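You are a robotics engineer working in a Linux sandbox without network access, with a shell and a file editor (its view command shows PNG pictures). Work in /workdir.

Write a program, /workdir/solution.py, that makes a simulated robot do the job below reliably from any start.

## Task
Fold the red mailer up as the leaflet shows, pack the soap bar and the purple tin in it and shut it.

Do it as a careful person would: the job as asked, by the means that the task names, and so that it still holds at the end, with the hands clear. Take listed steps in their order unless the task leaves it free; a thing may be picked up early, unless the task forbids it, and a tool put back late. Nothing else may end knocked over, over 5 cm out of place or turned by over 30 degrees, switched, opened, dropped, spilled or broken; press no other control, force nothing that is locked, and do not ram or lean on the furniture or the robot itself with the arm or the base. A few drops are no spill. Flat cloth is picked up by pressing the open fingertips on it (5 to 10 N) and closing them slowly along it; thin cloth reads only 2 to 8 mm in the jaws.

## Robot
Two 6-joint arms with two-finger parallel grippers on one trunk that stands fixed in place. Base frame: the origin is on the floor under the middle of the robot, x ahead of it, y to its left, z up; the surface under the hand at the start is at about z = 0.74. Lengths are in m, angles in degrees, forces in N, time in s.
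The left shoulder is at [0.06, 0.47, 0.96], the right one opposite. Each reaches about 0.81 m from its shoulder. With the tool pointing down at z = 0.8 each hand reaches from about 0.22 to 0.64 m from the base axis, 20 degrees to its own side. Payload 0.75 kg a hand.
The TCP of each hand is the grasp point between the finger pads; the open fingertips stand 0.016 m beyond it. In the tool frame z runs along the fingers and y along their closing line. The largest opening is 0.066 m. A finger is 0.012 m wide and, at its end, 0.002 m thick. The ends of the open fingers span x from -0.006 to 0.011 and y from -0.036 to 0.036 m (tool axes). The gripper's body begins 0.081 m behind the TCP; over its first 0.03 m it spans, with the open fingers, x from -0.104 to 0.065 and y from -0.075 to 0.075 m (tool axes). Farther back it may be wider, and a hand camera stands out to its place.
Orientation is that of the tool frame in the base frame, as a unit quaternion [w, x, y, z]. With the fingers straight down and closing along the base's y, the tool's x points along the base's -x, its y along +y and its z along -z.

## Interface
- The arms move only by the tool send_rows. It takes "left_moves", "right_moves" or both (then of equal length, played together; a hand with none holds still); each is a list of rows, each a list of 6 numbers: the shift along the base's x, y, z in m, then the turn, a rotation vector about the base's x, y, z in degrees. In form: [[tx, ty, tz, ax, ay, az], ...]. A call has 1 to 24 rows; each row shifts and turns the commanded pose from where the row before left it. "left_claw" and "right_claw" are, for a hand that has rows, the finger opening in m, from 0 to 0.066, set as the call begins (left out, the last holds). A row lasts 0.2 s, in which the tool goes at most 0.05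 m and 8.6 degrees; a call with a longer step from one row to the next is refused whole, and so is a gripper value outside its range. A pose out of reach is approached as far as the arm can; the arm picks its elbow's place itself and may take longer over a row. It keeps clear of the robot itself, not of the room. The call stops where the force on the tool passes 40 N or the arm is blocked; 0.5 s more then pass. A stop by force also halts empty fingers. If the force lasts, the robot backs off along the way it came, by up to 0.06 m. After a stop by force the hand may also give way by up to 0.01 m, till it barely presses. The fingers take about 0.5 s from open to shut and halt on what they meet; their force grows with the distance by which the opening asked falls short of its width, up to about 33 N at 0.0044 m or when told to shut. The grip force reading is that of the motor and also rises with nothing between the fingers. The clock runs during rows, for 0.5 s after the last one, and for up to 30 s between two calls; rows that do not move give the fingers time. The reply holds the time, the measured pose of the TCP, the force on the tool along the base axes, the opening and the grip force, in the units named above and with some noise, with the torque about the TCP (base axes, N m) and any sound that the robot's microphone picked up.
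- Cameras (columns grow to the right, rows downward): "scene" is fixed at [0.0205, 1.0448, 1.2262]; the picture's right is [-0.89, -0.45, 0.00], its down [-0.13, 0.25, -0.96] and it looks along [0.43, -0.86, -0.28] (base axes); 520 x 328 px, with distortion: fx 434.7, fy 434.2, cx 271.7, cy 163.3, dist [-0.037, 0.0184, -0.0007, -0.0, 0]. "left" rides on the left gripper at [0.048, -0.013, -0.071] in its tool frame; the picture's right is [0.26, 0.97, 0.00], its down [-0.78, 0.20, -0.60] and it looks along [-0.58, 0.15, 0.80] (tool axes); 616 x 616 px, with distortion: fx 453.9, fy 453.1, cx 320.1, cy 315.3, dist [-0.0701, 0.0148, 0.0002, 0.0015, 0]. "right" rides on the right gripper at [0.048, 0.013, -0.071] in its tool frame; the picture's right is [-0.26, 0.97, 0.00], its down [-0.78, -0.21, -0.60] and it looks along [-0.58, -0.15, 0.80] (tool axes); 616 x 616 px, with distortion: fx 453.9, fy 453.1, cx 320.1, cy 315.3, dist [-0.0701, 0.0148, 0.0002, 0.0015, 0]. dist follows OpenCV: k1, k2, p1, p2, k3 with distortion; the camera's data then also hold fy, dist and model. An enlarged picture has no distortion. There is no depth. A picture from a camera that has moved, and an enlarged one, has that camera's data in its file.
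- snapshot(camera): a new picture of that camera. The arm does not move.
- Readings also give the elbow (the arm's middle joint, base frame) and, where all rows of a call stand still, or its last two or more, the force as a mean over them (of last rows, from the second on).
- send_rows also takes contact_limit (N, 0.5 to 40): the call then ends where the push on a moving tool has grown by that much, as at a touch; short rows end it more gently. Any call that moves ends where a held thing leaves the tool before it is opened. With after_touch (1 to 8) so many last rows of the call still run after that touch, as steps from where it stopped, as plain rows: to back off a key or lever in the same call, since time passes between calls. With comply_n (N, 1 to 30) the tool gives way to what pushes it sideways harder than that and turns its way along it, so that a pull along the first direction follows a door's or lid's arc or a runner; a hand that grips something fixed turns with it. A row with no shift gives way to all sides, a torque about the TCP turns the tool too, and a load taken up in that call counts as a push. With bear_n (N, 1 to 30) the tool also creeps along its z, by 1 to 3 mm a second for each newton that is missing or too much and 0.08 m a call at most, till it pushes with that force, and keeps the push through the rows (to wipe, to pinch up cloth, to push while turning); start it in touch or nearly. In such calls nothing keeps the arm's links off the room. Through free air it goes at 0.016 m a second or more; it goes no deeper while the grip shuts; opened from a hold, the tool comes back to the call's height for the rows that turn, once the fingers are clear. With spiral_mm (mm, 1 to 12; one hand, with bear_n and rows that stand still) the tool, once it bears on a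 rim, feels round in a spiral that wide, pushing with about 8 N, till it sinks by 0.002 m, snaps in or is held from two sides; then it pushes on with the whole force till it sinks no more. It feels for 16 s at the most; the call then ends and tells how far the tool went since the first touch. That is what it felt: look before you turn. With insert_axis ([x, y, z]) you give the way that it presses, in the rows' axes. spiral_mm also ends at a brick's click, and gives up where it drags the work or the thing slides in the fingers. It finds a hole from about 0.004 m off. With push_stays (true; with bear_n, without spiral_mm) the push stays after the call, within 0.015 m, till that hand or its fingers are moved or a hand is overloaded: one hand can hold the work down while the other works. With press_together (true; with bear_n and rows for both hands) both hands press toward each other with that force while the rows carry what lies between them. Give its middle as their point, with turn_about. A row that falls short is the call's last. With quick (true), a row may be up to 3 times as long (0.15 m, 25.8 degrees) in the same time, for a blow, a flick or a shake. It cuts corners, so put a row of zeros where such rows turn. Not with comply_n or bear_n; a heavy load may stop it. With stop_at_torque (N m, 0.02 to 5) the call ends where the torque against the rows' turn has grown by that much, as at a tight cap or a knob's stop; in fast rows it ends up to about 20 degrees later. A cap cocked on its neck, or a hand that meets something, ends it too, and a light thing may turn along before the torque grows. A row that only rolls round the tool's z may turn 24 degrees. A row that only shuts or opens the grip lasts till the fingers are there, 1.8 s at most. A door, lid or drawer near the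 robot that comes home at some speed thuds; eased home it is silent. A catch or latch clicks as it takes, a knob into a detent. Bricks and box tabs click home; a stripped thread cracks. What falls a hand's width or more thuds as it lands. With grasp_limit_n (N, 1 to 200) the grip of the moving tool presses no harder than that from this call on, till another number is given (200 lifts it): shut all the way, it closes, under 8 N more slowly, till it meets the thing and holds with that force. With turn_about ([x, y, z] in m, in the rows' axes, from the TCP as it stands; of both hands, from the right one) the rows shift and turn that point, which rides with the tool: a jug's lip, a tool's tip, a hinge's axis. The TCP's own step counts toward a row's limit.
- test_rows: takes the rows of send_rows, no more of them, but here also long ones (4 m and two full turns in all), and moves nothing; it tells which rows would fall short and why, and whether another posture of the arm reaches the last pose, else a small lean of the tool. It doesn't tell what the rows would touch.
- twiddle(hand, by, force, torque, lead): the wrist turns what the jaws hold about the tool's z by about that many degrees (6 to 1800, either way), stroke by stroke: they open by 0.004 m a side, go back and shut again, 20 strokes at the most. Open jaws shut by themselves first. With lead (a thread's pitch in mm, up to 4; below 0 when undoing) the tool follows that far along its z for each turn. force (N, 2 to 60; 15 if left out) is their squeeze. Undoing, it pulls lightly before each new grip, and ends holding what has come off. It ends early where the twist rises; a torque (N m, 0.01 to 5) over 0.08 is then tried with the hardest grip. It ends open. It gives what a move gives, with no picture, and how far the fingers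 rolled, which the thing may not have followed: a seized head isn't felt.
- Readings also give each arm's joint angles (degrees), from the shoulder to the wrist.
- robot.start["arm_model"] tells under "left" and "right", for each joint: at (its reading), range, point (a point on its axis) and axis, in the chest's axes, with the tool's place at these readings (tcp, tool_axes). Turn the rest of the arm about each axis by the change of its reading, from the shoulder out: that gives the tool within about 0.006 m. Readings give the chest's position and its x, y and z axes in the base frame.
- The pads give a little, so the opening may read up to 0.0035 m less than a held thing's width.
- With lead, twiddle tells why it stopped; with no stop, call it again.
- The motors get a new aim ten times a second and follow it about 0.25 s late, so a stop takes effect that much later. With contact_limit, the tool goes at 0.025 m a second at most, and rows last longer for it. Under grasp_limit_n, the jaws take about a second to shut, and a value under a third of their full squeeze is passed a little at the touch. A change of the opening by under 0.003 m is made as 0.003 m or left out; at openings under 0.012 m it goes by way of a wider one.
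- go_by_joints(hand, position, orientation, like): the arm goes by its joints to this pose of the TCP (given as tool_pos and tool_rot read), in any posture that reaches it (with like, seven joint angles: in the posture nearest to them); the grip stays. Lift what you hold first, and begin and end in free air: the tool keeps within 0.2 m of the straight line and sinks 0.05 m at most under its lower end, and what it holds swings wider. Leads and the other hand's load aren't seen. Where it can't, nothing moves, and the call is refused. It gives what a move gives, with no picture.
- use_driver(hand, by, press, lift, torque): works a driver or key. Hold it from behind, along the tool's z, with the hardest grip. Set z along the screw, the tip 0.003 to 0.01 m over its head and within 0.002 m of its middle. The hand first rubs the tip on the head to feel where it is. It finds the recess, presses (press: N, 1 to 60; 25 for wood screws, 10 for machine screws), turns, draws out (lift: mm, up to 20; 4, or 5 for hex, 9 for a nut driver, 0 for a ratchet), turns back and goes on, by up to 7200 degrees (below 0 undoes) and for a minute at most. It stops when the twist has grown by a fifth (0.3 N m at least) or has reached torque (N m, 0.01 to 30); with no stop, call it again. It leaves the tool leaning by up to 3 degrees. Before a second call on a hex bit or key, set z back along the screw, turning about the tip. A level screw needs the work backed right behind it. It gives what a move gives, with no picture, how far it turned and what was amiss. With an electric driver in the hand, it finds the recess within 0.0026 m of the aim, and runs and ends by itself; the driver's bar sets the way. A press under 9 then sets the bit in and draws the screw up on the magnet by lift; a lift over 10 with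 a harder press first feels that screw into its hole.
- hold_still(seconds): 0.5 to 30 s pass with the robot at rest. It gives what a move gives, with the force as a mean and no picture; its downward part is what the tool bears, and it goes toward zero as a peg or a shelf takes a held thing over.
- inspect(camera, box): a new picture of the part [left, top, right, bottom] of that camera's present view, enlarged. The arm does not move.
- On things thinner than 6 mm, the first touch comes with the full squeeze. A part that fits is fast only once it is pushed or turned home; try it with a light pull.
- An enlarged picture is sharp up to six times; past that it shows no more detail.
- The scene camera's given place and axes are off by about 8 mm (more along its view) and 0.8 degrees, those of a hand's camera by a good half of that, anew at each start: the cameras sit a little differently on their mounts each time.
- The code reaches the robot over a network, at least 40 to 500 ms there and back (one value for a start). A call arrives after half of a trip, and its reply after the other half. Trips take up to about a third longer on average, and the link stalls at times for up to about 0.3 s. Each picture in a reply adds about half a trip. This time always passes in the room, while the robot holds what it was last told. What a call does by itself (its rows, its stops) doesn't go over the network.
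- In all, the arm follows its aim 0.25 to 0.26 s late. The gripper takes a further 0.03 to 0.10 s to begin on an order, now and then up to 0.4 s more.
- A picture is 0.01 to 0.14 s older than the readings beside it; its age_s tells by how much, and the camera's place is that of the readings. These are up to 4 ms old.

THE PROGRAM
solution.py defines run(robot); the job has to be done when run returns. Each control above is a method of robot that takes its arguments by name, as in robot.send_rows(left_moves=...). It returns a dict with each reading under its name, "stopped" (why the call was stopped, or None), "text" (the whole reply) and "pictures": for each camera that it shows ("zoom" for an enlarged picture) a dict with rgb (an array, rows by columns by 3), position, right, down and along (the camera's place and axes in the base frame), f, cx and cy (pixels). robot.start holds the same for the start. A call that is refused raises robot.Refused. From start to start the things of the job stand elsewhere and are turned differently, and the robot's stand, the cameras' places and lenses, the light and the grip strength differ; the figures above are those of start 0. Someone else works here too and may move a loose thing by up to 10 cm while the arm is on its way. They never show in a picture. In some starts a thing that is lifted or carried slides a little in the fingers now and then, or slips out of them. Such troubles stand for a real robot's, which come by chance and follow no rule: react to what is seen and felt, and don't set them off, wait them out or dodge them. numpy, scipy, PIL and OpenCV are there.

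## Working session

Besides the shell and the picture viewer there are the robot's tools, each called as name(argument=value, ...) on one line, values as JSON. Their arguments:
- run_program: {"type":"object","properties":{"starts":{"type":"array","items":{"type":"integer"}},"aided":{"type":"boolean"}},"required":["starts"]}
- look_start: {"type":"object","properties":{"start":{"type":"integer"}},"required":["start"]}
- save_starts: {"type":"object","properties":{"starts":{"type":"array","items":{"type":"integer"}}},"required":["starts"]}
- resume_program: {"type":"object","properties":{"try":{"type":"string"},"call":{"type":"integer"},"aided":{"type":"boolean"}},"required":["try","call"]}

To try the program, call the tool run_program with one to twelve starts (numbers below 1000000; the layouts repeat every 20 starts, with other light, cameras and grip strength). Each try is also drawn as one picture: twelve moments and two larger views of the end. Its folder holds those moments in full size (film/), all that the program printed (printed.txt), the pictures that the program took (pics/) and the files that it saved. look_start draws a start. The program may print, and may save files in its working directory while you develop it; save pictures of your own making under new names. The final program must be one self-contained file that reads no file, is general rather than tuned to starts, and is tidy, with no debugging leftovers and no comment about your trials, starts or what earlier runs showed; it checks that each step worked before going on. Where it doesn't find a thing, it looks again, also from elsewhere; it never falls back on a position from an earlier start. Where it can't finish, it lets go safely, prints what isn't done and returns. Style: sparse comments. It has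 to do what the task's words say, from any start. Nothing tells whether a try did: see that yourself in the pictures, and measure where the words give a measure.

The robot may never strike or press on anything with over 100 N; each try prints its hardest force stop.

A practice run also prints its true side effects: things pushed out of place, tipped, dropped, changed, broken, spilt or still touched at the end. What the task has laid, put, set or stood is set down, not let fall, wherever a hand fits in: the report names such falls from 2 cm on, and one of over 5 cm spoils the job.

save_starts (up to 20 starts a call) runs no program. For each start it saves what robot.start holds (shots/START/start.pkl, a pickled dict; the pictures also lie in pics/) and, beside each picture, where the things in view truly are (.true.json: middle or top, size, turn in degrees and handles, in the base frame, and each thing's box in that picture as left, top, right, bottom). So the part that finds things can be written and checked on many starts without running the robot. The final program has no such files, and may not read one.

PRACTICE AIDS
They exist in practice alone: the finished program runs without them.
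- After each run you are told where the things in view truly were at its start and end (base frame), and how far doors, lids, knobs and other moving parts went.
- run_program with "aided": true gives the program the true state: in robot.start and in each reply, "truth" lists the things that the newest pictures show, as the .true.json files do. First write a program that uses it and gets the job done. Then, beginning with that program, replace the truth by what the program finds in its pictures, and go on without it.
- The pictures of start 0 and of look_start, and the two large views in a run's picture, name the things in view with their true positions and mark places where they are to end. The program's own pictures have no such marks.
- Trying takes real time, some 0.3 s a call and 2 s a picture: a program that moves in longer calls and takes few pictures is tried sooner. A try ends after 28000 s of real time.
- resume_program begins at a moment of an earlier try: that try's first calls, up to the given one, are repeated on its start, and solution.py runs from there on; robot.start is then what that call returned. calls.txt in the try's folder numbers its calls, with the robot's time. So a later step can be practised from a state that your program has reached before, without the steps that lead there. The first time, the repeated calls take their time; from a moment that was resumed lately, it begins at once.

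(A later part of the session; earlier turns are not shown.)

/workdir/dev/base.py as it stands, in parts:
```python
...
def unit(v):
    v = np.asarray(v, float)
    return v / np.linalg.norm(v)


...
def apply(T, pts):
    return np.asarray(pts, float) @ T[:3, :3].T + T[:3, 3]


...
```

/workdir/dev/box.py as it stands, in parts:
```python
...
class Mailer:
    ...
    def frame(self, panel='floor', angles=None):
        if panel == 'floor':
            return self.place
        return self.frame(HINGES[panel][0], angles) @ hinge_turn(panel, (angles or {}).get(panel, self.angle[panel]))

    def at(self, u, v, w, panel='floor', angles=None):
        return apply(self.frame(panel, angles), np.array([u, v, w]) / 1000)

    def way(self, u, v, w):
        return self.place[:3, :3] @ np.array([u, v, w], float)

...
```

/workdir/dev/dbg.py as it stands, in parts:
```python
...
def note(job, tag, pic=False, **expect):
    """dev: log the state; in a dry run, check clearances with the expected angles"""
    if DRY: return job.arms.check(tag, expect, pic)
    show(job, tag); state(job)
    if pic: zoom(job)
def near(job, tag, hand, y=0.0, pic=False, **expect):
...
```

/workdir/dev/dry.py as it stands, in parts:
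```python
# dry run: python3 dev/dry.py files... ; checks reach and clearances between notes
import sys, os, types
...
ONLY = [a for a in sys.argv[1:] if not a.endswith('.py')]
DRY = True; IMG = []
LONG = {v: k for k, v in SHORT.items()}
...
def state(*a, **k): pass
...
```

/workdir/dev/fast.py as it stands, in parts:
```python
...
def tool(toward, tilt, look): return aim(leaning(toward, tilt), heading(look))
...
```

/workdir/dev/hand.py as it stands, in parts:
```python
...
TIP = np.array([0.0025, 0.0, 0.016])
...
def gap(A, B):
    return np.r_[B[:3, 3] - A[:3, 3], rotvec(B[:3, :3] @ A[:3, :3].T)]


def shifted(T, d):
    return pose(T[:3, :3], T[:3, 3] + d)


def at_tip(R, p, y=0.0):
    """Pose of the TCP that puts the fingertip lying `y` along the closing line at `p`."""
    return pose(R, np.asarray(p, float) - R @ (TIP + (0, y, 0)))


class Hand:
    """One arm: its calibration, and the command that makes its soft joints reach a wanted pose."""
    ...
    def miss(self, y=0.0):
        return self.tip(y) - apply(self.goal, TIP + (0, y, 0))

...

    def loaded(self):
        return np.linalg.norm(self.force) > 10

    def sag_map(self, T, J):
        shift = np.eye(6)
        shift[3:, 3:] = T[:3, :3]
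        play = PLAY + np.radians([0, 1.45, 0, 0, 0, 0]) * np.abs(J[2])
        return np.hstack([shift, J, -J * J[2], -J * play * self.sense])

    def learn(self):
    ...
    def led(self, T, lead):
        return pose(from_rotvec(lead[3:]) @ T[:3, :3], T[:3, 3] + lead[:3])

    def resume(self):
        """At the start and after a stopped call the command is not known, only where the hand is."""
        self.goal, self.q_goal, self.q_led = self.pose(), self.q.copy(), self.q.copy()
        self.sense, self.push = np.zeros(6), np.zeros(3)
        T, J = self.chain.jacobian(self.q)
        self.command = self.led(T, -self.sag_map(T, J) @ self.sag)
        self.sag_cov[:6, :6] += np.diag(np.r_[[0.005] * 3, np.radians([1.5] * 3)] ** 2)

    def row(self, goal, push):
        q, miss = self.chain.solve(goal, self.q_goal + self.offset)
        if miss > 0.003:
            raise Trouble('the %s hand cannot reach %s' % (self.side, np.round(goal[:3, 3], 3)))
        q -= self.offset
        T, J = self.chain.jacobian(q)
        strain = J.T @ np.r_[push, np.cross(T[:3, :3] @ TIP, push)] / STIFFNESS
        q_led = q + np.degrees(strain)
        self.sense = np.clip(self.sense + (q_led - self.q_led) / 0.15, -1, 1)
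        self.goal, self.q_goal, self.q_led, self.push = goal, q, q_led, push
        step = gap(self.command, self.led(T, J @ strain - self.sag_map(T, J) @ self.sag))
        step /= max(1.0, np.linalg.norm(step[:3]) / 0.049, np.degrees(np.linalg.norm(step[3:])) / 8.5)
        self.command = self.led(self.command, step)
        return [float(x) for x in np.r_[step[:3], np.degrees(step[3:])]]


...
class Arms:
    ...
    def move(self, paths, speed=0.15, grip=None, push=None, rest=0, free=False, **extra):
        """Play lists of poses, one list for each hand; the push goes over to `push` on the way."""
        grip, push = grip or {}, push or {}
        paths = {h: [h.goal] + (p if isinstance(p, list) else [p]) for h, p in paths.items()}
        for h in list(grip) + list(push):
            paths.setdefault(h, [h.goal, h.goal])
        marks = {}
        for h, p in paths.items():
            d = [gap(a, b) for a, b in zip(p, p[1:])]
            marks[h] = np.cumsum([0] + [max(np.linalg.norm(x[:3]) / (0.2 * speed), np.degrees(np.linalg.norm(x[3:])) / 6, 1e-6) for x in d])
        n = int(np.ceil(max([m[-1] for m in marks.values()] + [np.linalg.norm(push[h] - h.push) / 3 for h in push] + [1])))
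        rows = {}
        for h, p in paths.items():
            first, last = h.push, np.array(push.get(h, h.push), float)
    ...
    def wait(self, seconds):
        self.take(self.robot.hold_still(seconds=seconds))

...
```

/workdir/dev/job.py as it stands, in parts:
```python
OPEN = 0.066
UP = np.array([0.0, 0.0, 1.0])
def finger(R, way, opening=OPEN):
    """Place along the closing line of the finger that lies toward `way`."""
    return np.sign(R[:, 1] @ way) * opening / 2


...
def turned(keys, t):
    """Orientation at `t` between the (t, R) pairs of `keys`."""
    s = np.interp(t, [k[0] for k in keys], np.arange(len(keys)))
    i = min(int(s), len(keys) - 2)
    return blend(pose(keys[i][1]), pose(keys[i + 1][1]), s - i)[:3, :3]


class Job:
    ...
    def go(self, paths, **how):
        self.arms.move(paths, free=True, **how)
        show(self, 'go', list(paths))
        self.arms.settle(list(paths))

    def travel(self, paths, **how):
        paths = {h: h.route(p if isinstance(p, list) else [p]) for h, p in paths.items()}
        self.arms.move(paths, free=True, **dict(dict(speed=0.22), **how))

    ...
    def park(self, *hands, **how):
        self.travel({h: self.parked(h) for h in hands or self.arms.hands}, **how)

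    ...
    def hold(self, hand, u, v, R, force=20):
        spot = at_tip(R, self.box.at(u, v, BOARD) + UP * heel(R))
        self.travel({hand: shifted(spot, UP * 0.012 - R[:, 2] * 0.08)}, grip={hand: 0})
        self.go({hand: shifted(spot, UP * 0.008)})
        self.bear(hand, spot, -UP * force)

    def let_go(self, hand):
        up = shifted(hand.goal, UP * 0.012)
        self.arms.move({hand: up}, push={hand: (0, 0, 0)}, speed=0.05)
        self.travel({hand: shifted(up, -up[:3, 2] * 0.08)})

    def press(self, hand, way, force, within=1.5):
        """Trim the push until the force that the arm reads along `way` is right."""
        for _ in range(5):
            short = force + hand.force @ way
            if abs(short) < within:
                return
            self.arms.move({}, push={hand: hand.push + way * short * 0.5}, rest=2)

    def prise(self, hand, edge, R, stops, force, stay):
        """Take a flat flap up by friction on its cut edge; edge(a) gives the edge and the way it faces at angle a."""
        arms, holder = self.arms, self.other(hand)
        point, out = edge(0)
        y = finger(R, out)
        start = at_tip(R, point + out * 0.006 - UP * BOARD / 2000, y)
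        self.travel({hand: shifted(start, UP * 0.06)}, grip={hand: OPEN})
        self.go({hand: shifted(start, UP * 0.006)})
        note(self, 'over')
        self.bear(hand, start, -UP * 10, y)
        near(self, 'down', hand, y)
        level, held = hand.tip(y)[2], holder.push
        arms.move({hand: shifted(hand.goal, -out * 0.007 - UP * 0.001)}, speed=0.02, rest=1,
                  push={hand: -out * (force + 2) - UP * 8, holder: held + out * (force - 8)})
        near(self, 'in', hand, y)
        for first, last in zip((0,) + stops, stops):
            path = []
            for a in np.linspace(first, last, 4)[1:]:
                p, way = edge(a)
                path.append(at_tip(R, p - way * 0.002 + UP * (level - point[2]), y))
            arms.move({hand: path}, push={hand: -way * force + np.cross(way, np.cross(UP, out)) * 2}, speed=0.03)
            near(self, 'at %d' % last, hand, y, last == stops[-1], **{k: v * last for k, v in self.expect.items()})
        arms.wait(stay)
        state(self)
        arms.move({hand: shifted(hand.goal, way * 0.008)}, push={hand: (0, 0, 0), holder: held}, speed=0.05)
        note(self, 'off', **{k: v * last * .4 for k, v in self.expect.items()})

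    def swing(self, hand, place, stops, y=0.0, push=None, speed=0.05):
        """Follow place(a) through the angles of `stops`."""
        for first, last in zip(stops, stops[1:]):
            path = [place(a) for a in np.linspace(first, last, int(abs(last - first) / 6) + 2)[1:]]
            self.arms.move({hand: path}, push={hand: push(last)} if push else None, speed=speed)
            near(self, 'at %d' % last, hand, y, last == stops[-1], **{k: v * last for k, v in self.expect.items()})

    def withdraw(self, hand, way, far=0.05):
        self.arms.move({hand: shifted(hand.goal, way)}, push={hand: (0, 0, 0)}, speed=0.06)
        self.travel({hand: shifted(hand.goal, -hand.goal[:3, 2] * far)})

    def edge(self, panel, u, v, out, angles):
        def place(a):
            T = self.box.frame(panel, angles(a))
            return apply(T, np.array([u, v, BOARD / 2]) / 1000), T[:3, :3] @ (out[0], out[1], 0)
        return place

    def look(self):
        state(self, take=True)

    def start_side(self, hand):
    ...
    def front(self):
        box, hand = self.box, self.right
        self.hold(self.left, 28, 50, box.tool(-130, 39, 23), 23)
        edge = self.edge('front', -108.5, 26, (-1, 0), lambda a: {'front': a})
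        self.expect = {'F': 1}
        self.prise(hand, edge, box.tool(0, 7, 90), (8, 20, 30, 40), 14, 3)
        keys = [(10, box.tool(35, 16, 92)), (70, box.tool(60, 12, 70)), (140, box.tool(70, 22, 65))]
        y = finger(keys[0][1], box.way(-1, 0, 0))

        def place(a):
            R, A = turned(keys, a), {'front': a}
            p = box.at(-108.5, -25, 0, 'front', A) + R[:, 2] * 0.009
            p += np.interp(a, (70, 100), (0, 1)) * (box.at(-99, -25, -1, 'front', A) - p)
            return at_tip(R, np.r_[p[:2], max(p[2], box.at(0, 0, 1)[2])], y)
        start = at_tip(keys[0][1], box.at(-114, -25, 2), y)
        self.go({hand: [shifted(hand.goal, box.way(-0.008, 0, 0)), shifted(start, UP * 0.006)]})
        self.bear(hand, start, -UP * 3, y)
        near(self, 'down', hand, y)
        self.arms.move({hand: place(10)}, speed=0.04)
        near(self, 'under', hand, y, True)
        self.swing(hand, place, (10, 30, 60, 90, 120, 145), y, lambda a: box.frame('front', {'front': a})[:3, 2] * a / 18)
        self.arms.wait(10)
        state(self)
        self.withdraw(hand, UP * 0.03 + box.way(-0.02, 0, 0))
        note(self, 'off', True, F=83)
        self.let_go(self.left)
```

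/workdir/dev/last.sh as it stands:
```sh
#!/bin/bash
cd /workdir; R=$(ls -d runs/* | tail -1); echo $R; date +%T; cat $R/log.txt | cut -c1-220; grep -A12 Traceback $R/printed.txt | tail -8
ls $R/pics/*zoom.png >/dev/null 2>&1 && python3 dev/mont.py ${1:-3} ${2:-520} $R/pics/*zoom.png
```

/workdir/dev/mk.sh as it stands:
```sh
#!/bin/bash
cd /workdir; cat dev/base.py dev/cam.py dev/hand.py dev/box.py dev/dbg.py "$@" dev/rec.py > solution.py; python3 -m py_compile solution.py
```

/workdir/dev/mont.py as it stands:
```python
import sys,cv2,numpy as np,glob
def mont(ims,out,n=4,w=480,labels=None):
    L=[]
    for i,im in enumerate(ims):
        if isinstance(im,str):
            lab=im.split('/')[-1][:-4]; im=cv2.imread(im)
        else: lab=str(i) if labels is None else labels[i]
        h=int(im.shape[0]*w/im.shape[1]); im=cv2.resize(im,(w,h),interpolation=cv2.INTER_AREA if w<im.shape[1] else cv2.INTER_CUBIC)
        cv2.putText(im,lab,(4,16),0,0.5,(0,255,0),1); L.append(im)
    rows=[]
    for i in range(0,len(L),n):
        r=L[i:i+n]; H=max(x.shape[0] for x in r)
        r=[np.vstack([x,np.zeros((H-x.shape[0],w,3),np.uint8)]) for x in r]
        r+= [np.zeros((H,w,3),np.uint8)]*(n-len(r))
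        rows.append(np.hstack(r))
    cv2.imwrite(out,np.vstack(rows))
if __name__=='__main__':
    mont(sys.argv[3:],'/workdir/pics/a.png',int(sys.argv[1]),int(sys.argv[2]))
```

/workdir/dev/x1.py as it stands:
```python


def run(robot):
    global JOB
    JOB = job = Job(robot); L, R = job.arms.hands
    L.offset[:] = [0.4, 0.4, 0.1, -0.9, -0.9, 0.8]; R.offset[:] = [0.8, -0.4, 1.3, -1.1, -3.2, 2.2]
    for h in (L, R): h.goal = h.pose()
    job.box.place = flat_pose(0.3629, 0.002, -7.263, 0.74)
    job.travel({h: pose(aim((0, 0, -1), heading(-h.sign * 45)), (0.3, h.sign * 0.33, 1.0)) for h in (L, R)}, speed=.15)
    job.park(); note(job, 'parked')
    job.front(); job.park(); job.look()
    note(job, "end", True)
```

```bash
cd /workdir; python3 - <<'EOF'
s=open('dev/hand.py').read()
s=s.replace("self.sense, self.push = np.zeros(6), np.zeros(3)","self.sense, self.push, self.trim = np.zeros(6), np.zeros(3), np.zeros(3)")
s=s.replace("step = gap(self.command, self.led(T, J @ strain - self.sag_map(T, J) @ self.sag))","step = gap(self.command, self.led(shifted(T, self.trim), J @ strain - self.sag_map(T, J) @ self.sag))")
s=s.replace("""    def loaded(self):
        return np.linalg.norm(self.force) > 10
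""","""    def loaded(self):
        return np.linalg.norm(self.force) > 10

    def catch_up(self, y=0.0, way=None, gain=0.8):
        \"\"\"Lead the command by what the fingertip lags, in all directions or along `way`.\"\"\"
        lag = -self.miss(y)
        self.trim = self.trim + gain * (lag if way is None else way * (lag @ way))
        self.trim /= max(1.0, np.linalg.norm(self.trim) / 0.02)
""")
s=s.replace("""        grip, push = grip or {}, push or {}
""","""        grip, push = grip or {}, push or {}
        for h in paths if free else ():
            h.trim = np.zeros(3)
""")
open('dev/hand.py','w').write(s)
s=open('dev/job.py').read()
s=s.replace("""            arms.move({hand: path}, push={hand: -way * force + np.cross(way, np.cross(UP, out)) * 2}, speed=0.03)
""","""            lift = np.cross(way, np.cross(UP, out))
            arms.move({hand: path}, push={hand: -way * force + lift * 2}, speed=0.03)
            hand.catch_up(y, lift)
""")
s=s.replace("""        arms.move({hand: shifted(hand.goal, way * 0.008)}, push={hand: (0, 0, 0), holder: held}, speed=0.05)
""","""        hand.trim = np.zeros(3)
        arms.move({hand: shifted(hand.goal, way * 0.008)}, push={hand: (0, 0, 0), holder: held}, speed=0.05)
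""")
s=s.replace("""            self.arms.move({hand: path}, push={hand: push(last)} if push else None, speed=speed)
""","""            self.arms.move({hand: path}, push={hand: push(last)} if push else None, speed=speed)
            hand.catch_up(y)
""")
s=s.replace("""        self.arms.move({hand: shifted(hand.goal, way)}, push={hand: (0, 0, 0)}, speed=0.06)
""","""        hand.trim = np.zeros(3)
        self.arms.move({hand: shifted(hand.goal, way)}, push={hand: (0, 0, 0)}, speed=0.06)
""")
i=s.index("        def place(a):\n            R, A = turned")
j=s.index("        self.arms.wait(10)")
s=s[:i]+'''        def place(a):
            low = box.at(np.interp(a, (0, 45, 70), (-114, -80, -67)), -25, np.interp(a, (45, 70), (5, 24)))
            high = box.at(-96, -25, -1, 'front', {'front': a})
            return at_tip(turned(keys, a), low + (high - low) * np.interp(a, (65, 90), (0, 1)), y)
        self.go({hand: [shifted(hand.goal, box.way(-0.008, 0, 0)), place(0)]})
        near(self, 'down', hand, y)
        self.swing(hand, place, (0, 20, 45, 70, 95, 120, 135, 142), y, lambda a: box.frame('front', {'front': a})[:3, 2] * (2 + a / 60))
'''+s[j:]
s=s.replace("(8, 20, 30, 40), 14, 3)","(8, 16, 26, 36), 14, 3)")
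open('dev/job.py','w').write(s)
s=open('dev/dry.py').read()
s=s.replace("DRY = True;","DRY = True; Hand.catch_up = lambda *a, **k: None;")
open('dev/dry.py','w').write(s)
EOF
python3 dev/dry.py dev/job.py dev/x1.py down at | cut -c1-150 && dev/mk.sh dev/job.py dev/x1.py
```

```text
down             l box 14 f+1-B@0.5; l table 23 block-@0.5; r box 6 f+1-F@1.0; r plat 28 rail-p@0.5 | q [69, 55, 60, -8, 64, -11]
at 8             l box 14 f+1-B@1.0; l table 23 block-@1.0; r box -2 f+1-F@1.0; hands 24 cam-rail@1.0 | q [68, 54, 59, -7, 65, -12]
at 16            l box 14 f+1-B@1.0; l table 23 block-@1.0; r box -2 f+1-F@1.0; hands 23 cam-rail@1.0 | q [68, 54, 59, -7, 66, -12]
at 26            l box 14 f+1-B@1.0; l table 23 block-@1.0; r box -2 f+1-F@1.0; hands 24 cam-rail@1.0 | q [67, 53, 58, -7, 67, -12]
at 36            l box 14 f+1-B@1.0; l table 23 block-@1.0; r box -2 f+1-F@1.0; hands 24 cam-rail@1.0 | q [67, 53, 58, -7, 68, -13]
down             l box 14 f+1-B@0.2; l table 23 block-@0.2; r box 6 f+1-F@0.6; r plat 11 rail-p@1.0 | q [69, 39, 91, -17, 39, -5]
at 20            l box 14 f+1-B@0.5; l table 23 block-@0.5; r box -3 f+1-F@1.0; r plat 20 rail-p@0.5 | q [67, 40, 90, -14, 39, -5]
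at 45            l box 14 f+1-B@0.5; l table 23 block-@0.5; r box -9 f+1-F@1.0 | q [63, 40, 89, -8, 39, -4]
at 70            l box 14 f+1-B@0.5; l table 23 block-@0.5; r box -9 f+1-F@0.5 | q [60, 38, 89, -2, 41, -2]
at 95            l box 14 f+1-B@0.5; l table 23 block-@0.5; r box -1 f+1-F@1.0 | q [58, 35, 91, 0, 38, -3]
at 120           l box 14 f+1-B@0.5; l table 23 block-@0.5; r box -1 f+1-F@0.5 | q [55, 35, 93, 4, 33, -7]
at 135           l box 14 f+1-B@1.0; l table 23 block-@1.0; r box 0 f+1-F@1.0 | q [54, 36, 94, 6, 29, -9]
at 142           l box 14 f+1-B@1.0; l table 23 block-@1.0; r box 0 f+1-F@1.0 | q [53, 36, 95, 8, 27, -10]
```

run_program(starts=[1], aided=true)

```text
start 1: the program ran to its end; ended at 72 s after 64 calls; force stops 0; side effects: none; picture: runs/023_start1/film.png
truly, at the start (base frame, m): red mailer middle [0.363, 0.002, 0.741], turned -97.0 degrees; soap bar middle [0.655, 0.265, 0.749], turned -63.0 degrees; red mailer inside top [0.367, 0.001, 0.743], turned -97.0 degrees; purple tin middle [0.62, -0.215, 0.749], turned 115.0 degrees; red mailer right outer wall middle [0.348, -0.113, 0.741], turned to -0.0 degrees (shut 90.0, open 0.0); red mailer right wall top middle [0.345, -0.144, 0.741], turned to 0.0 degrees (shut 90.0, open 0.0); red mailer right front ear middle [0.27, -0.096, 0.741], turned to -0.0 degrees (shut 90.0, open 0.0); red mailer right inner wall middle [0.341, -0.174, 0.741], turned to 0.0 degrees (shut 90.0, open 0.0); red mailer right back ear middle [0.429, -0.116, 0.741], turned to 0.0 degrees (shut 90.0, open 0.0); red mailer front wall middle [0.282, 0.012, 0.741], turned to 0.0 degrees (shut 90.0, open 0.0); red mailer back wall middle [0.444, -0.008, 0.741], turned to -0.0 degrees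 (shut 90.0, open 0.0); red mailer right lid wing middle [0.512, -0.115, 0.741], turned to 0.0 degrees (shut 90.0, open 0.0); red mailer lid middle [0.523, -0.018, 0.741], turned to -0.0 degrees (shut 90.0, open 0.0); red mailer left outer wall middle [0.378, 0.117, 0.741], turned to -0.0 degrees (shut 90.0, open 0.0); red mailer left front ear middle [0.297, 0.12, 0.741], turned to -0.0 degrees (shut 90.0, open 0.0); red mailer left back ear middle [0.456, 0.1, 0.741], turned to 0.0 degrees (shut 90.0, open 0.0)
truly, at the end (base frame, m): red mailer middle [0.386, -0.004, 0.742], turned -84.0 degrees; soap bar middle [0.655, 0.265, 0.749], turned -63.0 degrees; red mailer inside top [0.39, -0.004, 0.743], turned -84.0 degrees; purple tin middle [0.62, -0.215, 0.749], turned 115.0 degrees; red mailer left inner wall middle [0.368, 0.172, 0.742], turned to -0.0 degrees (shut 90.0, open 0.0); red mailer right inner wall middle [0.403, -0.18, 0.742], turned to -0.0 degrees (shut 90.0, open 0.0); orange salt slab middle [0.33, -0.384, 0.753], turned -94.0 degrees; red mailer left wall top middle [0.371, 0.142, 0.742], turned to -0.0 degrees (shut 90.0, open 0.0); red mailer right wall top middle [0.4, -0.15, 0.742], turned to -0.0 degrees (shut 90.0, open 0.0); red mailer right front ear middle [0.319, -0.12, 0.751], turned to 0.0 degrees (shut 90.0, open 0.0); pink salt slab middle [0.42, -0.386, 0.753], turned -94.0 degrees; red mailer right outer wall middle [0.397, -0.119, 0.742], turned to 0.1 degrees (shut 90.0, open 0.0); red mailer left outer wall middle [0.374, 0.112, 0.742], turned to 0.2 degrees (shut 90.0, open 0.0); red mailer left front ear middle [0.297, 0.096, 0.751], turned to 0.0 degrees (shut 90.0, open 0.0); red mailer left back ear middle [0.455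, 0.112, 0.742], turned to 0.1 degrees (shut 90.0, open 0.0); red salt slab middle [0.515, -0.386, 0.753], turned -86.0 degrees
truly, parts that move: red mailer right outer wall turns from 90 (shut) to 0 (open) degrees: -0 at the start, -0 to 0.1 on the way, 0.1 at the end; red mailer right wall top turns from 90 (shut) to 0 (open) degrees: 0 at the start, 0 to 0 on the way, -0 at the end; red mailer right front ear turns from 90 (shut) to 0 (open) degrees: -0 at the start, -0 to -0 on the way, 0 at the end; red mailer right inner wall turns from 90 (shut) to 0 (open) degrees: 0 at the start, 0 to 0 on the way, -0 at the end; red mailer right back ear turns from 90 (shut) to 0 (open) degrees: 0 at the start, 0 to 0.1 on the way, 0.1 at the end; red mailer front wall turns from 90 (shut) to 0 (open) degrees: 0 at the start, 0 to 48.7 on the way, 21.5 at the end; red mailer back wall turns from 90 (shut) to 0 (open) degrees: -0 at the start, -0 to 0.4 on the way, 0 at the end; red mailer right lid wing turns from 90 (shut) to 0 (open) degrees: 0 at the start, 0 to 0 on the way, -0 at the end
```

```bash
cd /workdir; dev/last.sh 3 500 | sed 's/ ?.*//'
```

```text
runs/023_start1
21:32:37
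2: parked  
3:       box (0.363 0.002 0.741) -7.0 moved (0 0) 0.3 tilt 0 
5: go | l (26 50 14) e(-2 0 -1) F(2 -1 2) w0.0  
10: go | r (-83 26 10) e(-1 -0 -0) F(0 0 2) w66.1  
13: over | l (25 53 3) e(-3 3 -0) F(-10 9 28) w0.0 | r (-81 27 11) e(0 1 1) F(-1 -1 -1) w66.1  
14:       box (0.363 0.002 0.741) -7.2 moved (0 -0) 0.0 tilt 0 
17: down r (-114.4 24.7 0.7) goal (-114 26 1) F (-1 -5 13) w66 box (0 -0) 0.0    
19: in r (-106.5 25.8 0.3) goal (-107 26 -0) F (-18 -10 15) w66 box (0 -0) 0.0    
21: at 8 r (-105.2 25.0 2.9) goal (-106 26 8) F (-13 -3 -3) w66 box (2 -0) 0.4  F=3  
23: at 16 r (-103.8 24.8 12.8) goal (-104 26 15) F (-13 -1 -4) w66 box (2 -0) 0.4  F=13  
25: at 26 r (-100.0 24.5 22.6) goal (-101 26 24) F (-15 -3 -2) w66 box (3 -0) 0.4  F=24  
27: at 36 r (-93.9 24.6 33.2) goal (-96 26 32) F (-12 -4 1) w66 box (3 -0) 0.4  F=38  
30:       box (0.365 0.001 0.741) -6.9 moved (3 -0) 0.4 tilt 0 F=42
31: off | l (27 52 3) e(-1 2 -0) F(-4 4 18) w0.0 | r (-69 24 38) e(1 -2 -3) F(2 2 -2) w66.1  
32:       box (0.365 0.001 0.741) -6.9 moved (3 -0) 0.4 tilt 0 F=19
33: go | r (-79 -23 14) e(2 1 1) F(2 4 -3) w66.1  
37: down r (-113.0 -24.9 3.8) goal (-114 -25 5) F (-0 -3 0) w66 box (3 -0) 0.4  F=19  
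39: at 20 r (-98.6 -24.1 5.5) goal (-99 -25 5) F (-2 -5 -0) w66 box (3 -0) 0.4  F=19  
41: at 45 r (-87.1 -24.1 5.3) goal (-80 -25 5) F (-7 -4 2) w66 box (11 -0) 3.7  F=27  
43: at 70 r (-62.1 -24.4 25.9) goal (-68 -25 27) F (-3 1 -5) w66 box (21 -2) 8.9  F=49  
45: at 95 r (-45.9 -29.2 45.3) goal (-53 -25 44) F (2 3 -2) w66 box (26 -3) 12.7  F=22  
47: at 120 r (-35.6 -28.0 34.5) goal (-35 -25 39) F (0 1 1) w66 box (26 -3) 12.7  F=22  
49: at 135 r (-27.9 -26.7 29.6) goal (-26 -25 33) F (0 1 1) w66 box (26 -3) 12.7  F=22  
51: at 142 r (-23.5 -27.4 26.2) goal (-22 -25 29) F (-0 -2 1) w66 box (26 -3) 12.7  F=22  
54:       box (0.388 -0.004 0.741) 5.5 moved (26 -3) 12.7 tilt 0 F=22
56: off | l (35 56 3) e(7 6 0) F(2 2 14) w0.0 | r (-18 -57 106) e(1 -0 1) F(1 2 -2) w66.1  
57:       box (0.388 -0.004 0.741) 5.5 moved (26 -3) 12.7 tilt 0 F=22
62:       box (0.386 -0.004 0.742) 6.0 moved (23 -3) 13.3 tilt 0 
62: end  
63:       box (0.386 -0.004 0.742) 6.0 moved (0 0) -0.0 tilt 0 
```

```bash
cd /workdir; python3 - <<'EOF'
s=open('dev/job.py').read()
i=s.index("        def place(a):\n            low = box.at")
j=s.index("        self.arms.wait(10)")
s=s[:i]+'''        def place(a):
            R, A = turned(keys, a), {'front': a}
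            low = box.at(-108.5, -22, 0, 'front', A)
            low = low + R[:, 2] * min(0.014, low[2] - box.at(0, 0, 4)[2])
            return at_tip(R, low + (box.at(-96, -22, -1, 'front', A) - low) * np.interp(a, (65, 95), (0, 1)), y)

        def push(a):
            axes = box.frame('front', {'front': a})[:3, :3]
            return axes[:, 0] * np.interp(a, (50, 80), (4, 0)) + axes[:, 2] * (1 + a / 45)
        self.press(self.left, -UP, 24)
        self.go({hand: [shifted(hand.goal, box.way(-0.008, 0, 0)), shifted(place(12), box.way(-0.004, 0, 0))]})
        near(self, 'down', hand, y)
        self.arms.move({hand: place(12)}, push={hand: push(0) * 0.7}, speed=0.03)
        near(self, 'under', hand, y)
        self.swing(hand, place, (12, 30, 50, 70, 95, 120, 135, 142), y, push)
'''+s[j:]
s=s.replace("""            hand.catch_up(y)
""","""            hand.catch_up(y, unit(apply(path[-1], TIP + (0, y, 0)) - apply(path[-2], TIP + (0, y, 0))))
""")
s=s.replace("(8, 16, 26, 36), 14, 3)","(6, 16, 28, 42), 14, 3)")
open('dev/job.py','w').write(s)
s=open('dev/dry.py').read()
s=s.replace("DRY = True;","DRY = True; Job.press = lambda *a, **k: None;")
open('dev/dry.py','w').write(s)
EOF
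python3 dev/dry.py dev/job.py dev/x1.py down at | cut -c1-150 | tail -8 && dev/mk.sh dev/job.py dev/x1.py
```

```text
down             l box 14 f+1-B@0.2; l table 23 block-@0.2; r box 3 f+1-F@0.6; r plat 16 rail-p@1.0 | q [69, 40, 90, -16, 39, -5]
at 30            l box 14 f+1-B@0.5; l table 23 block-@0.5; r box -0 f+1-F@1.0; r plat 23 rail-p@0.5 | q [66, 39, 89, -12, 40, -4]
at 50            l box 14 f+1-B@0.5; l table 23 block-@0.5; r box -1 f+1-F@1.0 | q [64, 38, 89, -7, 42, -2]
at 70            l box 14 f+1-B@0.5; l table 23 block-@0.5; r box -3 f+1-F@1.0 | q [61, 37, 88, -2, 43, -1]
at 95            l box 14 f+1-B@0.5; l table 23 block-@0.5; r box -1 f+1-F@0.5 | q [58, 36, 91, 0, 38, -3]
at 120           l box 14 f+1-B@0.5; l table 23 block-@0.5; r box -1 f+1-F@0.5 | q [55, 36, 92, 4, 33, -6]
at 135           l box 14 f+1-B@1.0; l table 23 block-@1.0; r box 0 f+1-F@1.0 | q [54, 36, 94, 6, 29, -9]
at 142           l box 14 f+1-B@1.0; l table 23 block-@1.0; r box 0 f+1-F@1.0 | q [54, 37, 94, 7, 28, -10]
```

run_program(starts=[1], aided=true)

```text
start 1: the program ran to its end; ended at 82 s after 73 calls; force stops 0; side effects: none; picture: runs/024_start1/film.png
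truly, at the start (base frame, m): red mailer middle [0.363, 0.002, 0.741], turned -97.0 degrees; soap bar middle [0.655, 0.265, 0.749], turned -63.0 degrees; red mailer inside top [0.367, 0.001, 0.743], turned -97.0 degrees; purple tin middle [0.62, -0.215, 0.749], turned 115.0 degrees; red mailer right outer wall middle [0.348, -0.113, 0.741], turned to -0.0 degrees (shut 90.0, open 0.0); red mailer right wall top middle [0.345, -0.144, 0.741], turned to 0.0 degrees (shut 90.0, open 0.0); red mailer right front ear middle [0.27, -0.096, 0.741], turned to -0.0 degrees (shut 90.0, open 0.0); red mailer right inner wall middle [0.341, -0.174, 0.741], turned to 0.0 degrees (shut 90.0, open 0.0); red mailer right back ear middle [0.429, -0.116, 0.741], turned to 0.0 degrees (shut 90.0, open 0.0); red mailer front wall middle [0.282, 0.012, 0.741], turned to 0.0 degrees (shut 90.0, open 0.0); red mailer back wall middle [0.444, -0.008, 0.741], turned to -0.0 degrees (shut 90.0, open 0.0); red mailer right lid wing middle [0.512, -0.115, 0.741], turned to 0.0 degrees (shut 90.0, open 0.0); red mailer lid middle [0.523, -0.018, 0.741], turned to -0.0 degrees (shut 90.0, open 0.0); red mailer left outer wall middle [0.378, 0.117, 0.741], turned to -0.0 degrees (shut 90.0, open 0.0); red mailer left front ear middle [0.297, 0.12, 0.741], turned to -0.0 degrees (shut 90.0, open 0.0); red mailer left back ear middle [0.456, 0.1, 0.741], turned to 0.0 degrees (shut 90.0, open 0.0)
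truly, at the end (base frame, m): red mailer middle [0.367, 0.0, 0.741], turned -95.0 degrees; soap bar middle [0.655, 0.265, 0.749], turned -63.0 degrees; red mailer inside top [0.371, 0.0, 0.743], turned -95.0 degrees; purple tin middle [0.62, -0.215, 0.749], turned 115.0 degrees; red mailer right inner wall middle [0.351, -0.176, 0.742], turned to 0.0 degrees (shut 90.0, open 0.0); red mailer left inner wall middle [0.383, 0.177, 0.742], turned to -0.0 degrees (shut 90.0, open 0.0); orange salt slab middle [0.33, -0.384, 0.753], turned -94.0 degrees; red mailer left front ear middle [0.318, 0.114, 0.767], turned to -1.2 degrees (shut 90.0, open 0.0); red mailer right wall top middle [0.354, -0.146, 0.742], turned to 0.0 degrees (shut 90.0, open 0.0); red mailer left wall top middle [0.38, 0.147, 0.742], turned to -0.0 degrees (shut 90.0, open 0.0); red mailer right front ear middle [0.298, -0.102, 0.767], turned to -1.2 degrees (shut 90.0, open 0.0); pink salt slab middle [0.42, -0.386, 0.753], turned -94.0 degrees; red mailer right outer wall middle [0.356, -0.115, 0.742], turned to 0.0 degrees (shut 90.0, open 0.0); red mailer left outer wall middle [0.378, 0.116, 0.742], turned to 0.0 degrees (shut 90.0, open 0.0); red mailer right back ear middle [0.437, -0.115, 0.742], turned to 0.0 degrees (shut 90.0, open 0.0); red mailer left back ear middle [0.457, 0.101, 0.742], turned to 0.0 degrees (shut 90.0, open 0.0)
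truly, parts that move: red mailer right outer wall turns from 90 (shut) to 0 (open) degrees: -0 at the start, -0 to -0 on the way, 0 at the end; red mailer right wall top turns from 90 (shut) to 0 (open) degrees: 0 at the start, 0 to 0 on the way, 0 at the end; red mailer right front ear turns from 90 (shut) to 0 (open) degrees: -0 at the start, -2.7 to -0 on the way, -1.2 at the end; red mailer right inner wall turns from 90 (shut) to 0 (open) degrees: 0 at the start, 0 to 0 on the way, 0 at the end; red mailer right back ear turns from 90 (shut) to 0 (open) degrees: 0 at the start, 0 to 0 on the way, 0 at the end; red mailer front wall turns from 90 (shut) to 0 (open) degrees: 0 at the start, 0 to 135.8 on the way, 80.3 at the end; red mailer back wall turns from 90 (shut) to 0 (open) degrees: -0 at the start, -0 to -0 on the way, -0 at the end; red mailer right lid wing turns from 90 (shut) to 0 (open) degrees: 0 at the start, 0 to 0 on the way, -0 at the end
```

```bash
cd /workdir; dev/last.sh 3 500 | sed 's/ ?.*//'
```

```text
runs/024_start1
21:35:03
2: parked  
3:       box (0.363 0.002 0.741) -7.0 moved (0 0) 0.3 tilt 0 
5: go | l (26 50 14) e(-2 0 -2) F(2 -1 2) w0.0  
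12: go | r (-83 26 8) e(-1 0 -2) F(0 -1 2) w66.1  
15: over | l (26 54 3) e(-2 4 -0) F(-7 8 30) w0.0 | r (-82 27 9) e(0 1 -1) F(3 5 -2) w66.1  
16:       box (0.363 0.002 0.741) -7.2 moved (0 -0) 0.0 tilt 0 
19: down r (-114.7 23.4 0.4) goal (-114 26 0) F (-1 -1 18) w66 box (0 -0) 0.0    
21: in r (-106.5 24.8 0.0) goal (-107 26 -1) F (-20 -13 14) w66 box (0 -0) 0.0    
23: at 6 r (-106.1 24.6 3.0) goal (-106 26 6) F (-15 -5 -3) w66 box (1 -0) -0.1  F=3  
25: at 16 r (-105.1 24.8 10.2) goal (-104 26 15) F (-14 -3 -4) w66 box (1 -0) -0.1  F=11  
27: at 28 r (-100.0 24.5 24.8) goal (-100 26 25) F (-14 -4 -0) w66 box (1 -0) 0.2  F=28  
29: at 42 r (-91.7 24.4 37.3) goal (-93 26 36) F (-12 -3 2) w66 box (1 -0) 0.2  F=43  
32:       box (0.364 0.001 0.741) -7.1 moved (1 -0) 0.2 tilt 0 F=48
33: off | l (26 54 3) e(-2 4 -0) F(-2 2 18) w0.0 | r (-65 25 45) e(1 -1 0) F(2 6 -3) w66.1  
34:       box (0.364 0.001 0.741) -7.1 moved (1 -0) 0.2 tilt 0 F=23
40: go | r (-77 -21 14) e(1 -0 2) F(1 4 -3) w66.1  
44: down r (-110.1 -21.7 3.5) goal (-110 -21 4) F (-0 -4 -0) w66 box (1 -1) 0.0  F=23  
46: under r (-100.6 -22.6 4.2) goal (-106 -21 4) F (0 -2 -0) w66 box (1 -1) 0.0  F=23  
48: at 30 r (-94.0 -19.4 14.0) goal (-99 -20 14) F (-2 -2 -3) w66 box (1 -1) 0.0  F=33  
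50: at 50 r (-85.8 -19.0 25.0) goal (-88 -20 29) F (-2 2 -3) w66 box (1 -1) 0.0  F=49  
52: at 70 r (-72.5 -19.3 34.7) goal (-72 -20 39) F (-3 1 -6) w66 box (2 -1) 0.6  F=68  
54: at 95 r (-53.6 -22.4 41.7) goal (-53 -22 44) F (-2 6 -4) w66 box (4 -2) 2.0  F=86  
56: at 120 r (-34.2 -21.7 39.0) goal (-35 -22 39) F (-3 2 4) w66 box (4 -2) 2.0  F=112  
58: at 135 r (-24.7 -21.5 33.1) goal (-26 -22 33) F (-2 2 5) w66 box (4 -2) 2.0  F=128  
60: at 142 r (-21.1 -21.4 29.8) goal (-22 -22 29) F (-1 3 5) w66 box (4 -2) 2.0  F=134  
63:       box (0.367 -0.001 0.741) -5.2 moved (5 -2) 2.0 tilt 0 F=136 lFe=-3 rFe=-3
65: off | l (28 53 3) e(-0 3 -0) F(-3 3 32) w0.0 | r (-17 -52 106) e(2 1 2) F(3 4 -1) w66.1  
66:       box (0.367 -0.001 0.741) -5.2 moved (5 -2) 2.0 tilt 0 F=80
71:       box (0.367 0.000 0.741) -5.0 moved (4 -1) 2.3 tilt 0 
71: end  
72:       box (0.367 0.000 0.741) -5.0 moved (0 0) 0.0 tilt 0 
```

```bash
cd /workdir; cat >> dev/job.py <<'EOF'

    def start_wing(self):
        box = self.box
        self.hold(self.left, 160, 40, box.tool(-70, 36, 4))
        edge = self.edge('right wing', 162, -122, (0, -1), lambda a: {'right wing': a})
        self.expect = {'rW': 1}
        self.prise(self.right, edge, box.tool(90, 8, 0), (7, 20, 35, 52), 9, 3)
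        self.withdraw(self.right, UP * 0.005)
        self.let_go(self.left)

    def lift_back(self):
        box, hand = self.box, self.right
        self.hold(self.left, -13, 18, box.tool(-51, 20, 177))
        keys = [(5, box.tool(104, 46, 14)), (50, box.tool(112, 69, 60)), (100, box.tool(122, 49, 127))]
        y = finger(keys[0][1], -UP)
        start = at_tip(keys[0][1], box.at(136, -122, 5), y)
        self.travel({hand: shifted(start, UP * 0.05)}, grip={hand: OPEN})
        self.go({hand: start})
        note(self, 'beside', True)

        def place(a):
            return at_tip(turned(keys, a), box.at(128, -78, -2, 'lid', {'back': a}), y)
        self.arms.move({hand: place(6)}, push={hand: box.way(0, 2, 0)}, speed=0.04)
        near(self, 'under', hand, y, True, B=8, rW=35)
        self.expect = {'B': 1}
        self.swing(hand, place, (6, 25, 50, 75, 100), y, lambda a: box.frame('back', {'back': a})[:3, 2] * a / 30)
        self.arms.wait(6)
        state(self)
        self.withdraw(hand, box.way(0.02, -0.03, 0))
        note(self, 'off', True, B=55, rW=22)
        self.let_go(self.left)

    def fold_back(self):
        box, hand = self.box, self.right
        self.hold(self.left, -12, 128, box.tool(-85, 37, 120))
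        keys = [(57, box.tool(130, 74, 137)), (110, box.tool(148, 49, 152))]

        def place(a):
            u, v = np.interp(a, (57, 95), (122, 102)), np.interp(a, (57, 95), (-74, -63))
            return at_tip(turned(keys, a), box.at(u, v, -4, 'back', {'back': a}))
        start = shifted(place(45), box.way(0, -0.03, 0))
        self.travel({hand: shifted(start, box.way(0, -0.06, 0.02))}, grip={hand: 0})
        self.go({hand: start})
        note(self, 'beside', True)
        self.arms.move({hand: place(50)})
        self.swing(hand, place, (50, 75, 100, 120, 135, 142), 0, lambda a: box.frame('back', {'back': a})[:3, 2] * (1 + a / 45))
        self.arms.wait(10)
        state(self)
        self.arms.move({hand: [place(a) for a in (130, 115, 100, 85, 70)]}, push={hand: (0, 0, 0)})
        note(self, 'back', B=80)
        self.withdraw(hand, box.way(0.01, -0.03, 0))
        note(self, 'off', True)
        self.let_go(self.left)
EOF
python3 - <<'EOF'
s=open('dev/x1.py').read()
i=s.index('    note(job, "end", True)')
s=s[:i]+'''    job.start_wing(); job.park(); job.look()
    job.lift_back(); job.park(); job.look()
    job.fold_back(); job.park(); job.look()
    note(job, "end", True)
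'''
open('dev/x1.py','w').write(s)
EOF
python3 dev/dry.py dev/job.py dev/x1.py | cut -c1-220 | tail -n +19
```

```text
off              l box 14 f+1-B@0.1; l table 23 block-@0.1; r box 6 f+1-F@0.1 | q [56, 24, 99, 5, 35, -5]
over             l box -1 f+1-lid@0.7; l table 29 rail-@0.7; r box 6 f-1-rW@1.0 | q [36, 55, 58, 7, 62, 40]
down             l box -1 f+1-lid@0.5; l table 29 rail-@0.5; r box 6 f+1-lid@0.5 | q [36, 56, 58, 7, 61, 40]
in               l box -1 f+1-lid@1.0; l table 29 rail-@1.0; r box -1 f-1-rW@1.0 | q [37, 57, 55, 7, 62, 41]
at 7             l box -1 f+1-lid@1.0; l table 29 rail-@1.0; r box -2 f-1-rW@1.0 | q [37, 57, 55, 7, 63, 41]
at 20            l box -1 f+1-lid@1.0; l table 29 rail-@1.0; r box -2 f-1-rW@1.0 | q [37, 56, 54, 6, 64, 41]
at 35            l box -1 f+1-lid@1.0; l table 29 rail-@1.0; r box -2 f-1-rW@1.0 | q [37, 56, 52, 6, 66, 42]
at 52            l box -1 f+1-lid@1.0; l table 29 rail-@1.0; r box -2 f-1-rW@1.0 | q [38, 57, 48, 6, 69, 43]
off              l box -1 f+1-lid@1.0; l table 29 rail-@1.0; r box 22 f-1-rW@1.0 | q [37, 56, 50, 6, 69, 43]
beside           l box -1 f+1-lid@0.0; l table 29 rail-@0.0; r box 7 f-1-rW@1.0 | q [25, 48, 84, 62, 51, -24]
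under            l box 6 f-1-F@0.3; r box -0 f-1-rW@1.0 | q [29, 50, 79, 62, 50, -20]
at 25            l box 6 f-1-F@0.3; r box 2 f-1-rW@1.0 | q [27, 49, 82, 72, 57, -37]
at 50            l box 6 f-1-F@0.3; r box 1 f-1-rW@1.0 | q [24, 49, 85, 81, 69, -56]
at 75            l box 6 f-1-F@0.1; r box 1 f-1-rW@0.1 | q [27, 43, 90, 69, 68, -93]
at 100           l box 5 cam-lid@1.0; r box -0 f-1-lid@1.0 | q [31, 36, 98, 61, 59, -132]
off              l box 6 f-1-F@0.1; r box 2 f-1-rW@0.1 | q [21, 32, 98, 55, 67, -132]
beside           l box -1 f-1-lO@0.8; l table 26 block-@0.8; r box 18 f+1-rBe@1.0; r table 3 cam-@1.0; r lim 4 q2-@1.0 | q [20, 66, 61, 69, 90, -153]
at 75            l box -1 f-1-lO@0.2; l table 26 block-@0.2; r box -2 f+1-lid@1.0; r table 4 cam-@0.2; r lim 3 q2-@0.5 | q [26, 61, 63, 63, 85, -144]
at 100           l box -1 f-1-lO@0.3; l table 26 block-@0.3; r box -2 f+1-lid@0.3 | q [31, 58, 61, 51, 84, -133]
at 120           l box -1 f-1-lO@0.5; l table 26 block-@0.5; r box 1 f+1-B@1.0 | q [34, 57, 62, 47, 83, -129]
at 135           l box -1 f-1-lO@1.0; l table 26 block-@1.0; r box 2 f+1-B@1.0 | q [34, 56, 66, 47, 81, -130]
at 142           l box -1 f-1-lO@1.0; l table 26 block-@1.0; r box 1 f+1-B@1.0 | q [35, 56, 67, 47, 80, -131]
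back             l box -1 f-1-lO@0.2; l table 26 block-@0.2; r box 7 f+1-B@0.2; r table 26 cam-@1.0 | q [25, 62, 62, 65, 86, -146]
off              l box -1 f-1-lO@0.1; l table 26 block-@0.1; r box 13 f+1-rW@0.1; r table 26 cam-@0.1 | q [17, 61, 61, 61, 93, -146]
end              l box 11 f-1-lO@0.0 | q [32, 0, 116, 10, 59, -63] [32, 0, 116, 10, 59, -63]
```

```bash
cd /workdir; sed -i 's/(57, box.tool(130, 74, 137))/(57, box.tool(130, 69, 137))/' dev/job.py; python3 dev/dry.py dev/job.py dev/x1.py beside 'at 75'| cut -c1-220; dev/mk.sh dev/job.py dev/x1.py; echo "024_start1 72" > dev/resume.txt; tail -4 runs/024_start1/calls.txt | cut -c1-150
```

```text
beside           l box -1 f+1-lid@0.0; l table 29 rail-@0.0; r box 7 f-1-rW@1.0 | q [25, 48, 84, 62, 51, -24]
at 75            l box 6 f-1-F@0.1; r box 1 f-1-rW@0.1 | q [27, 43, 90, 69, 68, -93]
beside           l box -1 f-1-lO@0.8; l table 26 block-@0.8; r box 18 f+1-rBe@1.0; r table 12 cam-@1.0 | q [20, 63, 63, 66, 87, -147]
at 75            l box -1 f-1-lO@0.2; l table 26 block-@0.2; r box -2 f+1-lid@1.0; r table 14 cam-@0.2; r lim 5 q2-@0.5 | q [27, 59, 63, 61, 84, -139]
70 81.2 s send_rows
71 81.3 s snapshot
72 81.5 s snapshot
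73 81.6 s inspect
```

resume_program(try="runs/024_start1", call=70, aided=true)

```text
start 1: the program crashed; ended at 81 s after 0 calls; force stops 0; side effects: none; picture: runs/025_start1/film.png
truly, at the start (base frame, m): red mailer middle [0.363, 0.002, 0.741], turned -97.0 degrees; soap bar middle [0.655, 0.265, 0.749], turned -63.0 degrees; red mailer inside top [0.367, 0.001, 0.743], turned -97.0 degrees; purple tin middle [0.62, -0.215, 0.749], turned 115.0 degrees; red mailer right outer wall middle [0.348, -0.113, 0.741], turned to -0.0 degrees (shut 90.0, open 0.0); red mailer right wall top middle [0.345, -0.144, 0.741], turned to 0.0 degrees (shut 90.0, open 0.0); red mailer right front ear middle [0.27, -0.096, 0.741], turned to -0.0 degrees (shut 90.0, open 0.0); red mailer right inner wall middle [0.341, -0.174, 0.741], turned to 0.0 degrees (shut 90.0, open 0.0); red mailer right back ear middle [0.429, -0.116, 0.741], turned to 0.0 degrees (shut 90.0, open 0.0); red mailer front wall middle [0.282, 0.012, 0.741], turned to 0.0 degrees (shut 90.0, open 0.0); red mailer back wall middle [0.444, -0.008, 0.741], turned to -0.0 degrees (shut 90.0, open 0.0); red mailer right lid wing middle [0.512, -0.115, 0.741], turned to 0.0 degrees (shut 90.0, open 0.0); red mailer lid middle [0.523, -0.018, 0.741], turned to -0.0 degrees (shut 90.0, open 0.0); red mailer left outer wall middle [0.378, 0.117, 0.741], turned to -0.0 degrees (shut 90.0, open 0.0); red mailer left front ear middle [0.297, 0.12, 0.741], turned to -0.0 degrees (shut 90.0, open 0.0); red mailer left back ear middle [0.456, 0.1, 0.741], turned to 0.0 degrees (shut 90.0, open 0.0)
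truly, at the end (base frame, m): red mailer middle [0.367, 0.0, 0.741], turned -95.0 degrees; soap bar middle [0.655, 0.265, 0.749], turned -63.0 degrees; red mailer inside top [0.371, 0.0, 0.743], turned -95.0 degrees; purple tin middle [0.62, -0.215, 0.749], turned 115.0 degrees; red mailer right inner wall middle [0.351, -0.176, 0.742], turned to 0.0 degrees (shut 90.0, open 0.0); red mailer left inner wall middle [0.383, 0.177, 0.742], turned to -0.0 degrees (shut 90.0, open 0.0); orange salt slab middle [0.33, -0.384, 0.753], turned -94.0 degrees; red mailer left front ear middle [0.318, 0.114, 0.767], turned to -1.2 degrees (shut 90.0, open 0.0); red mailer right wall top middle [0.354, -0.146, 0.742], turned to 0.0 degrees (shut 90.0, open 0.0); red mailer left wall top middle [0.38, 0.147, 0.742], turned to -0.0 degrees (shut 90.0, open 0.0); red mailer right front ear middle [0.298, -0.102, 0.767], turned to -1.2 degrees (shut 90.0, open 0.0); pink salt slab middle [0.42, -0.386, 0.753], turned -94.0 degrees; red mailer right outer wall middle [0.356, -0.115, 0.742], turned to 0.0 degrees (shut 90.0, open 0.0); red mailer left outer wall middle [0.378, 0.116, 0.742], turned to 0.0 degrees (shut 90.0, open 0.0); red mailer right back ear middle [0.437, -0.115, 0.742], turned to 0.0 degrees (shut 90.0, open 0.0); red mailer left back ear middle [0.457, 0.101, 0.742], turned to 0.0 degrees (shut 90.0, open 0.0)
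truly, parts that move: red mailer right outer wall turns from 90 (shut) to 0 (open) degrees: -0 at the start, -0 to -0 on the way, 0 at the end; red mailer right wall top turns from 90 (shut) to 0 (open) degrees: 0 at the start, 0 to 0 on the way, 0 at the end; red mailer right front ear turns from 90 (shut) to 0 (open) degrees: -0 at the start, -2.7 to -0 on the way, -1.2 at the end; red mailer right inner wall turns from 90 (shut) to 0 (open) degrees: 0 at the start, 0 to 0 on the way, 0 at the end; red mailer right back ear turns from 90 (shut) to 0 (open) degrees: 0 at the start, 0 to 0 on the way, 0 at the end; red mailer front wall turns from 90 (shut) to 0 (open) degrees: 0 at the start, 0 to 135.8 on the way, 80.3 at the end; red mailer back wall turns from 90 (shut) to 0 (open) degrees: -0 at the start, -0 to -0 on the way, -0 at the end; red mailer right lid wing turns from 90 (shut) to 0 (open) degrees: 0 at the start, 0 to 0 on the way, -0 at the end
Traceback (most recent call last):
  File "solution.py", line 703, in run
    _run(REC)
    ~~~~^^^^^
  File "solution.py", line 670, in run
    job.start_wing(); job.park(); job.look()
    ~~~~~~~~~~~~~~^^
  File "solution.py", line 609, in start_wing
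    self.hold(self.left, 160, 40, box.tool(-70, 36, 4))
    ~~~~~~~~~^^^^^^^^^^^^^^^^^^^^^^^^^^^^^^^^^^^^^^^^^^
  File "solution.py", line 499, in hold
    self.travel({hand: shifted(spot, UP * 0.012 - R[:, 2] * 0.08)}, grip={hand: 0})
    ~~~~~~~~~~~^^^^^^^^^^^^^^^^^^^^^^^^^^^^^^^^^^^^^^^^^^^^^^^^^^^^^^^^^^^^^^^^^^^^
  File "solution.py", line 479, in travel
    self.arms.move(paths, free=True, **dict(dict(speed=0.22), **how))
    ~~~~~~~~~~~~~~^^^^^^^^^^^^^^^^^^^^^^^^^^^^^^^^^^^^^^^^^^^^^^^^^^^
  File "solution.py", line 310, in move
    self.take(self.robot.send_rows(**args))
              ~~~~~~~~~~~~~~~~~~~~^^^^^^^^
  File "solution.py", line 692, in call
    assert was == name, (self.n, was, name)
           ^^^^^^^^^^^
AssertionError: (72, 'snapshot', 'send_rows')
```

```bash
cd /workdir; dev/last.sh 3 500 | sed 's/ ?.*//' | awk -F: '$1>69 || $1+0==0'
```

```text
runs/025_start1
71:       box (0.367 0.000 0.741) -5.0 moved (4 -1) 2.3 tilt 0 
  File "solution.py", line 703, in run
    _run(REC)
    ~~~~^^^^^
  File "solution.py", line 670, in run
    job.start_wing(); job.park(); job.look()
    ~~~~~~~~~~~~~~^^
  File "solution.py", line 609, in start_wing
    self.hold(self.left, 160, 40, box.tool(-70, 36, 4))
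```

```bash
cd /workdir; echo "024_start1 70" > dev/resume.txt
```

```text
(no output)
```

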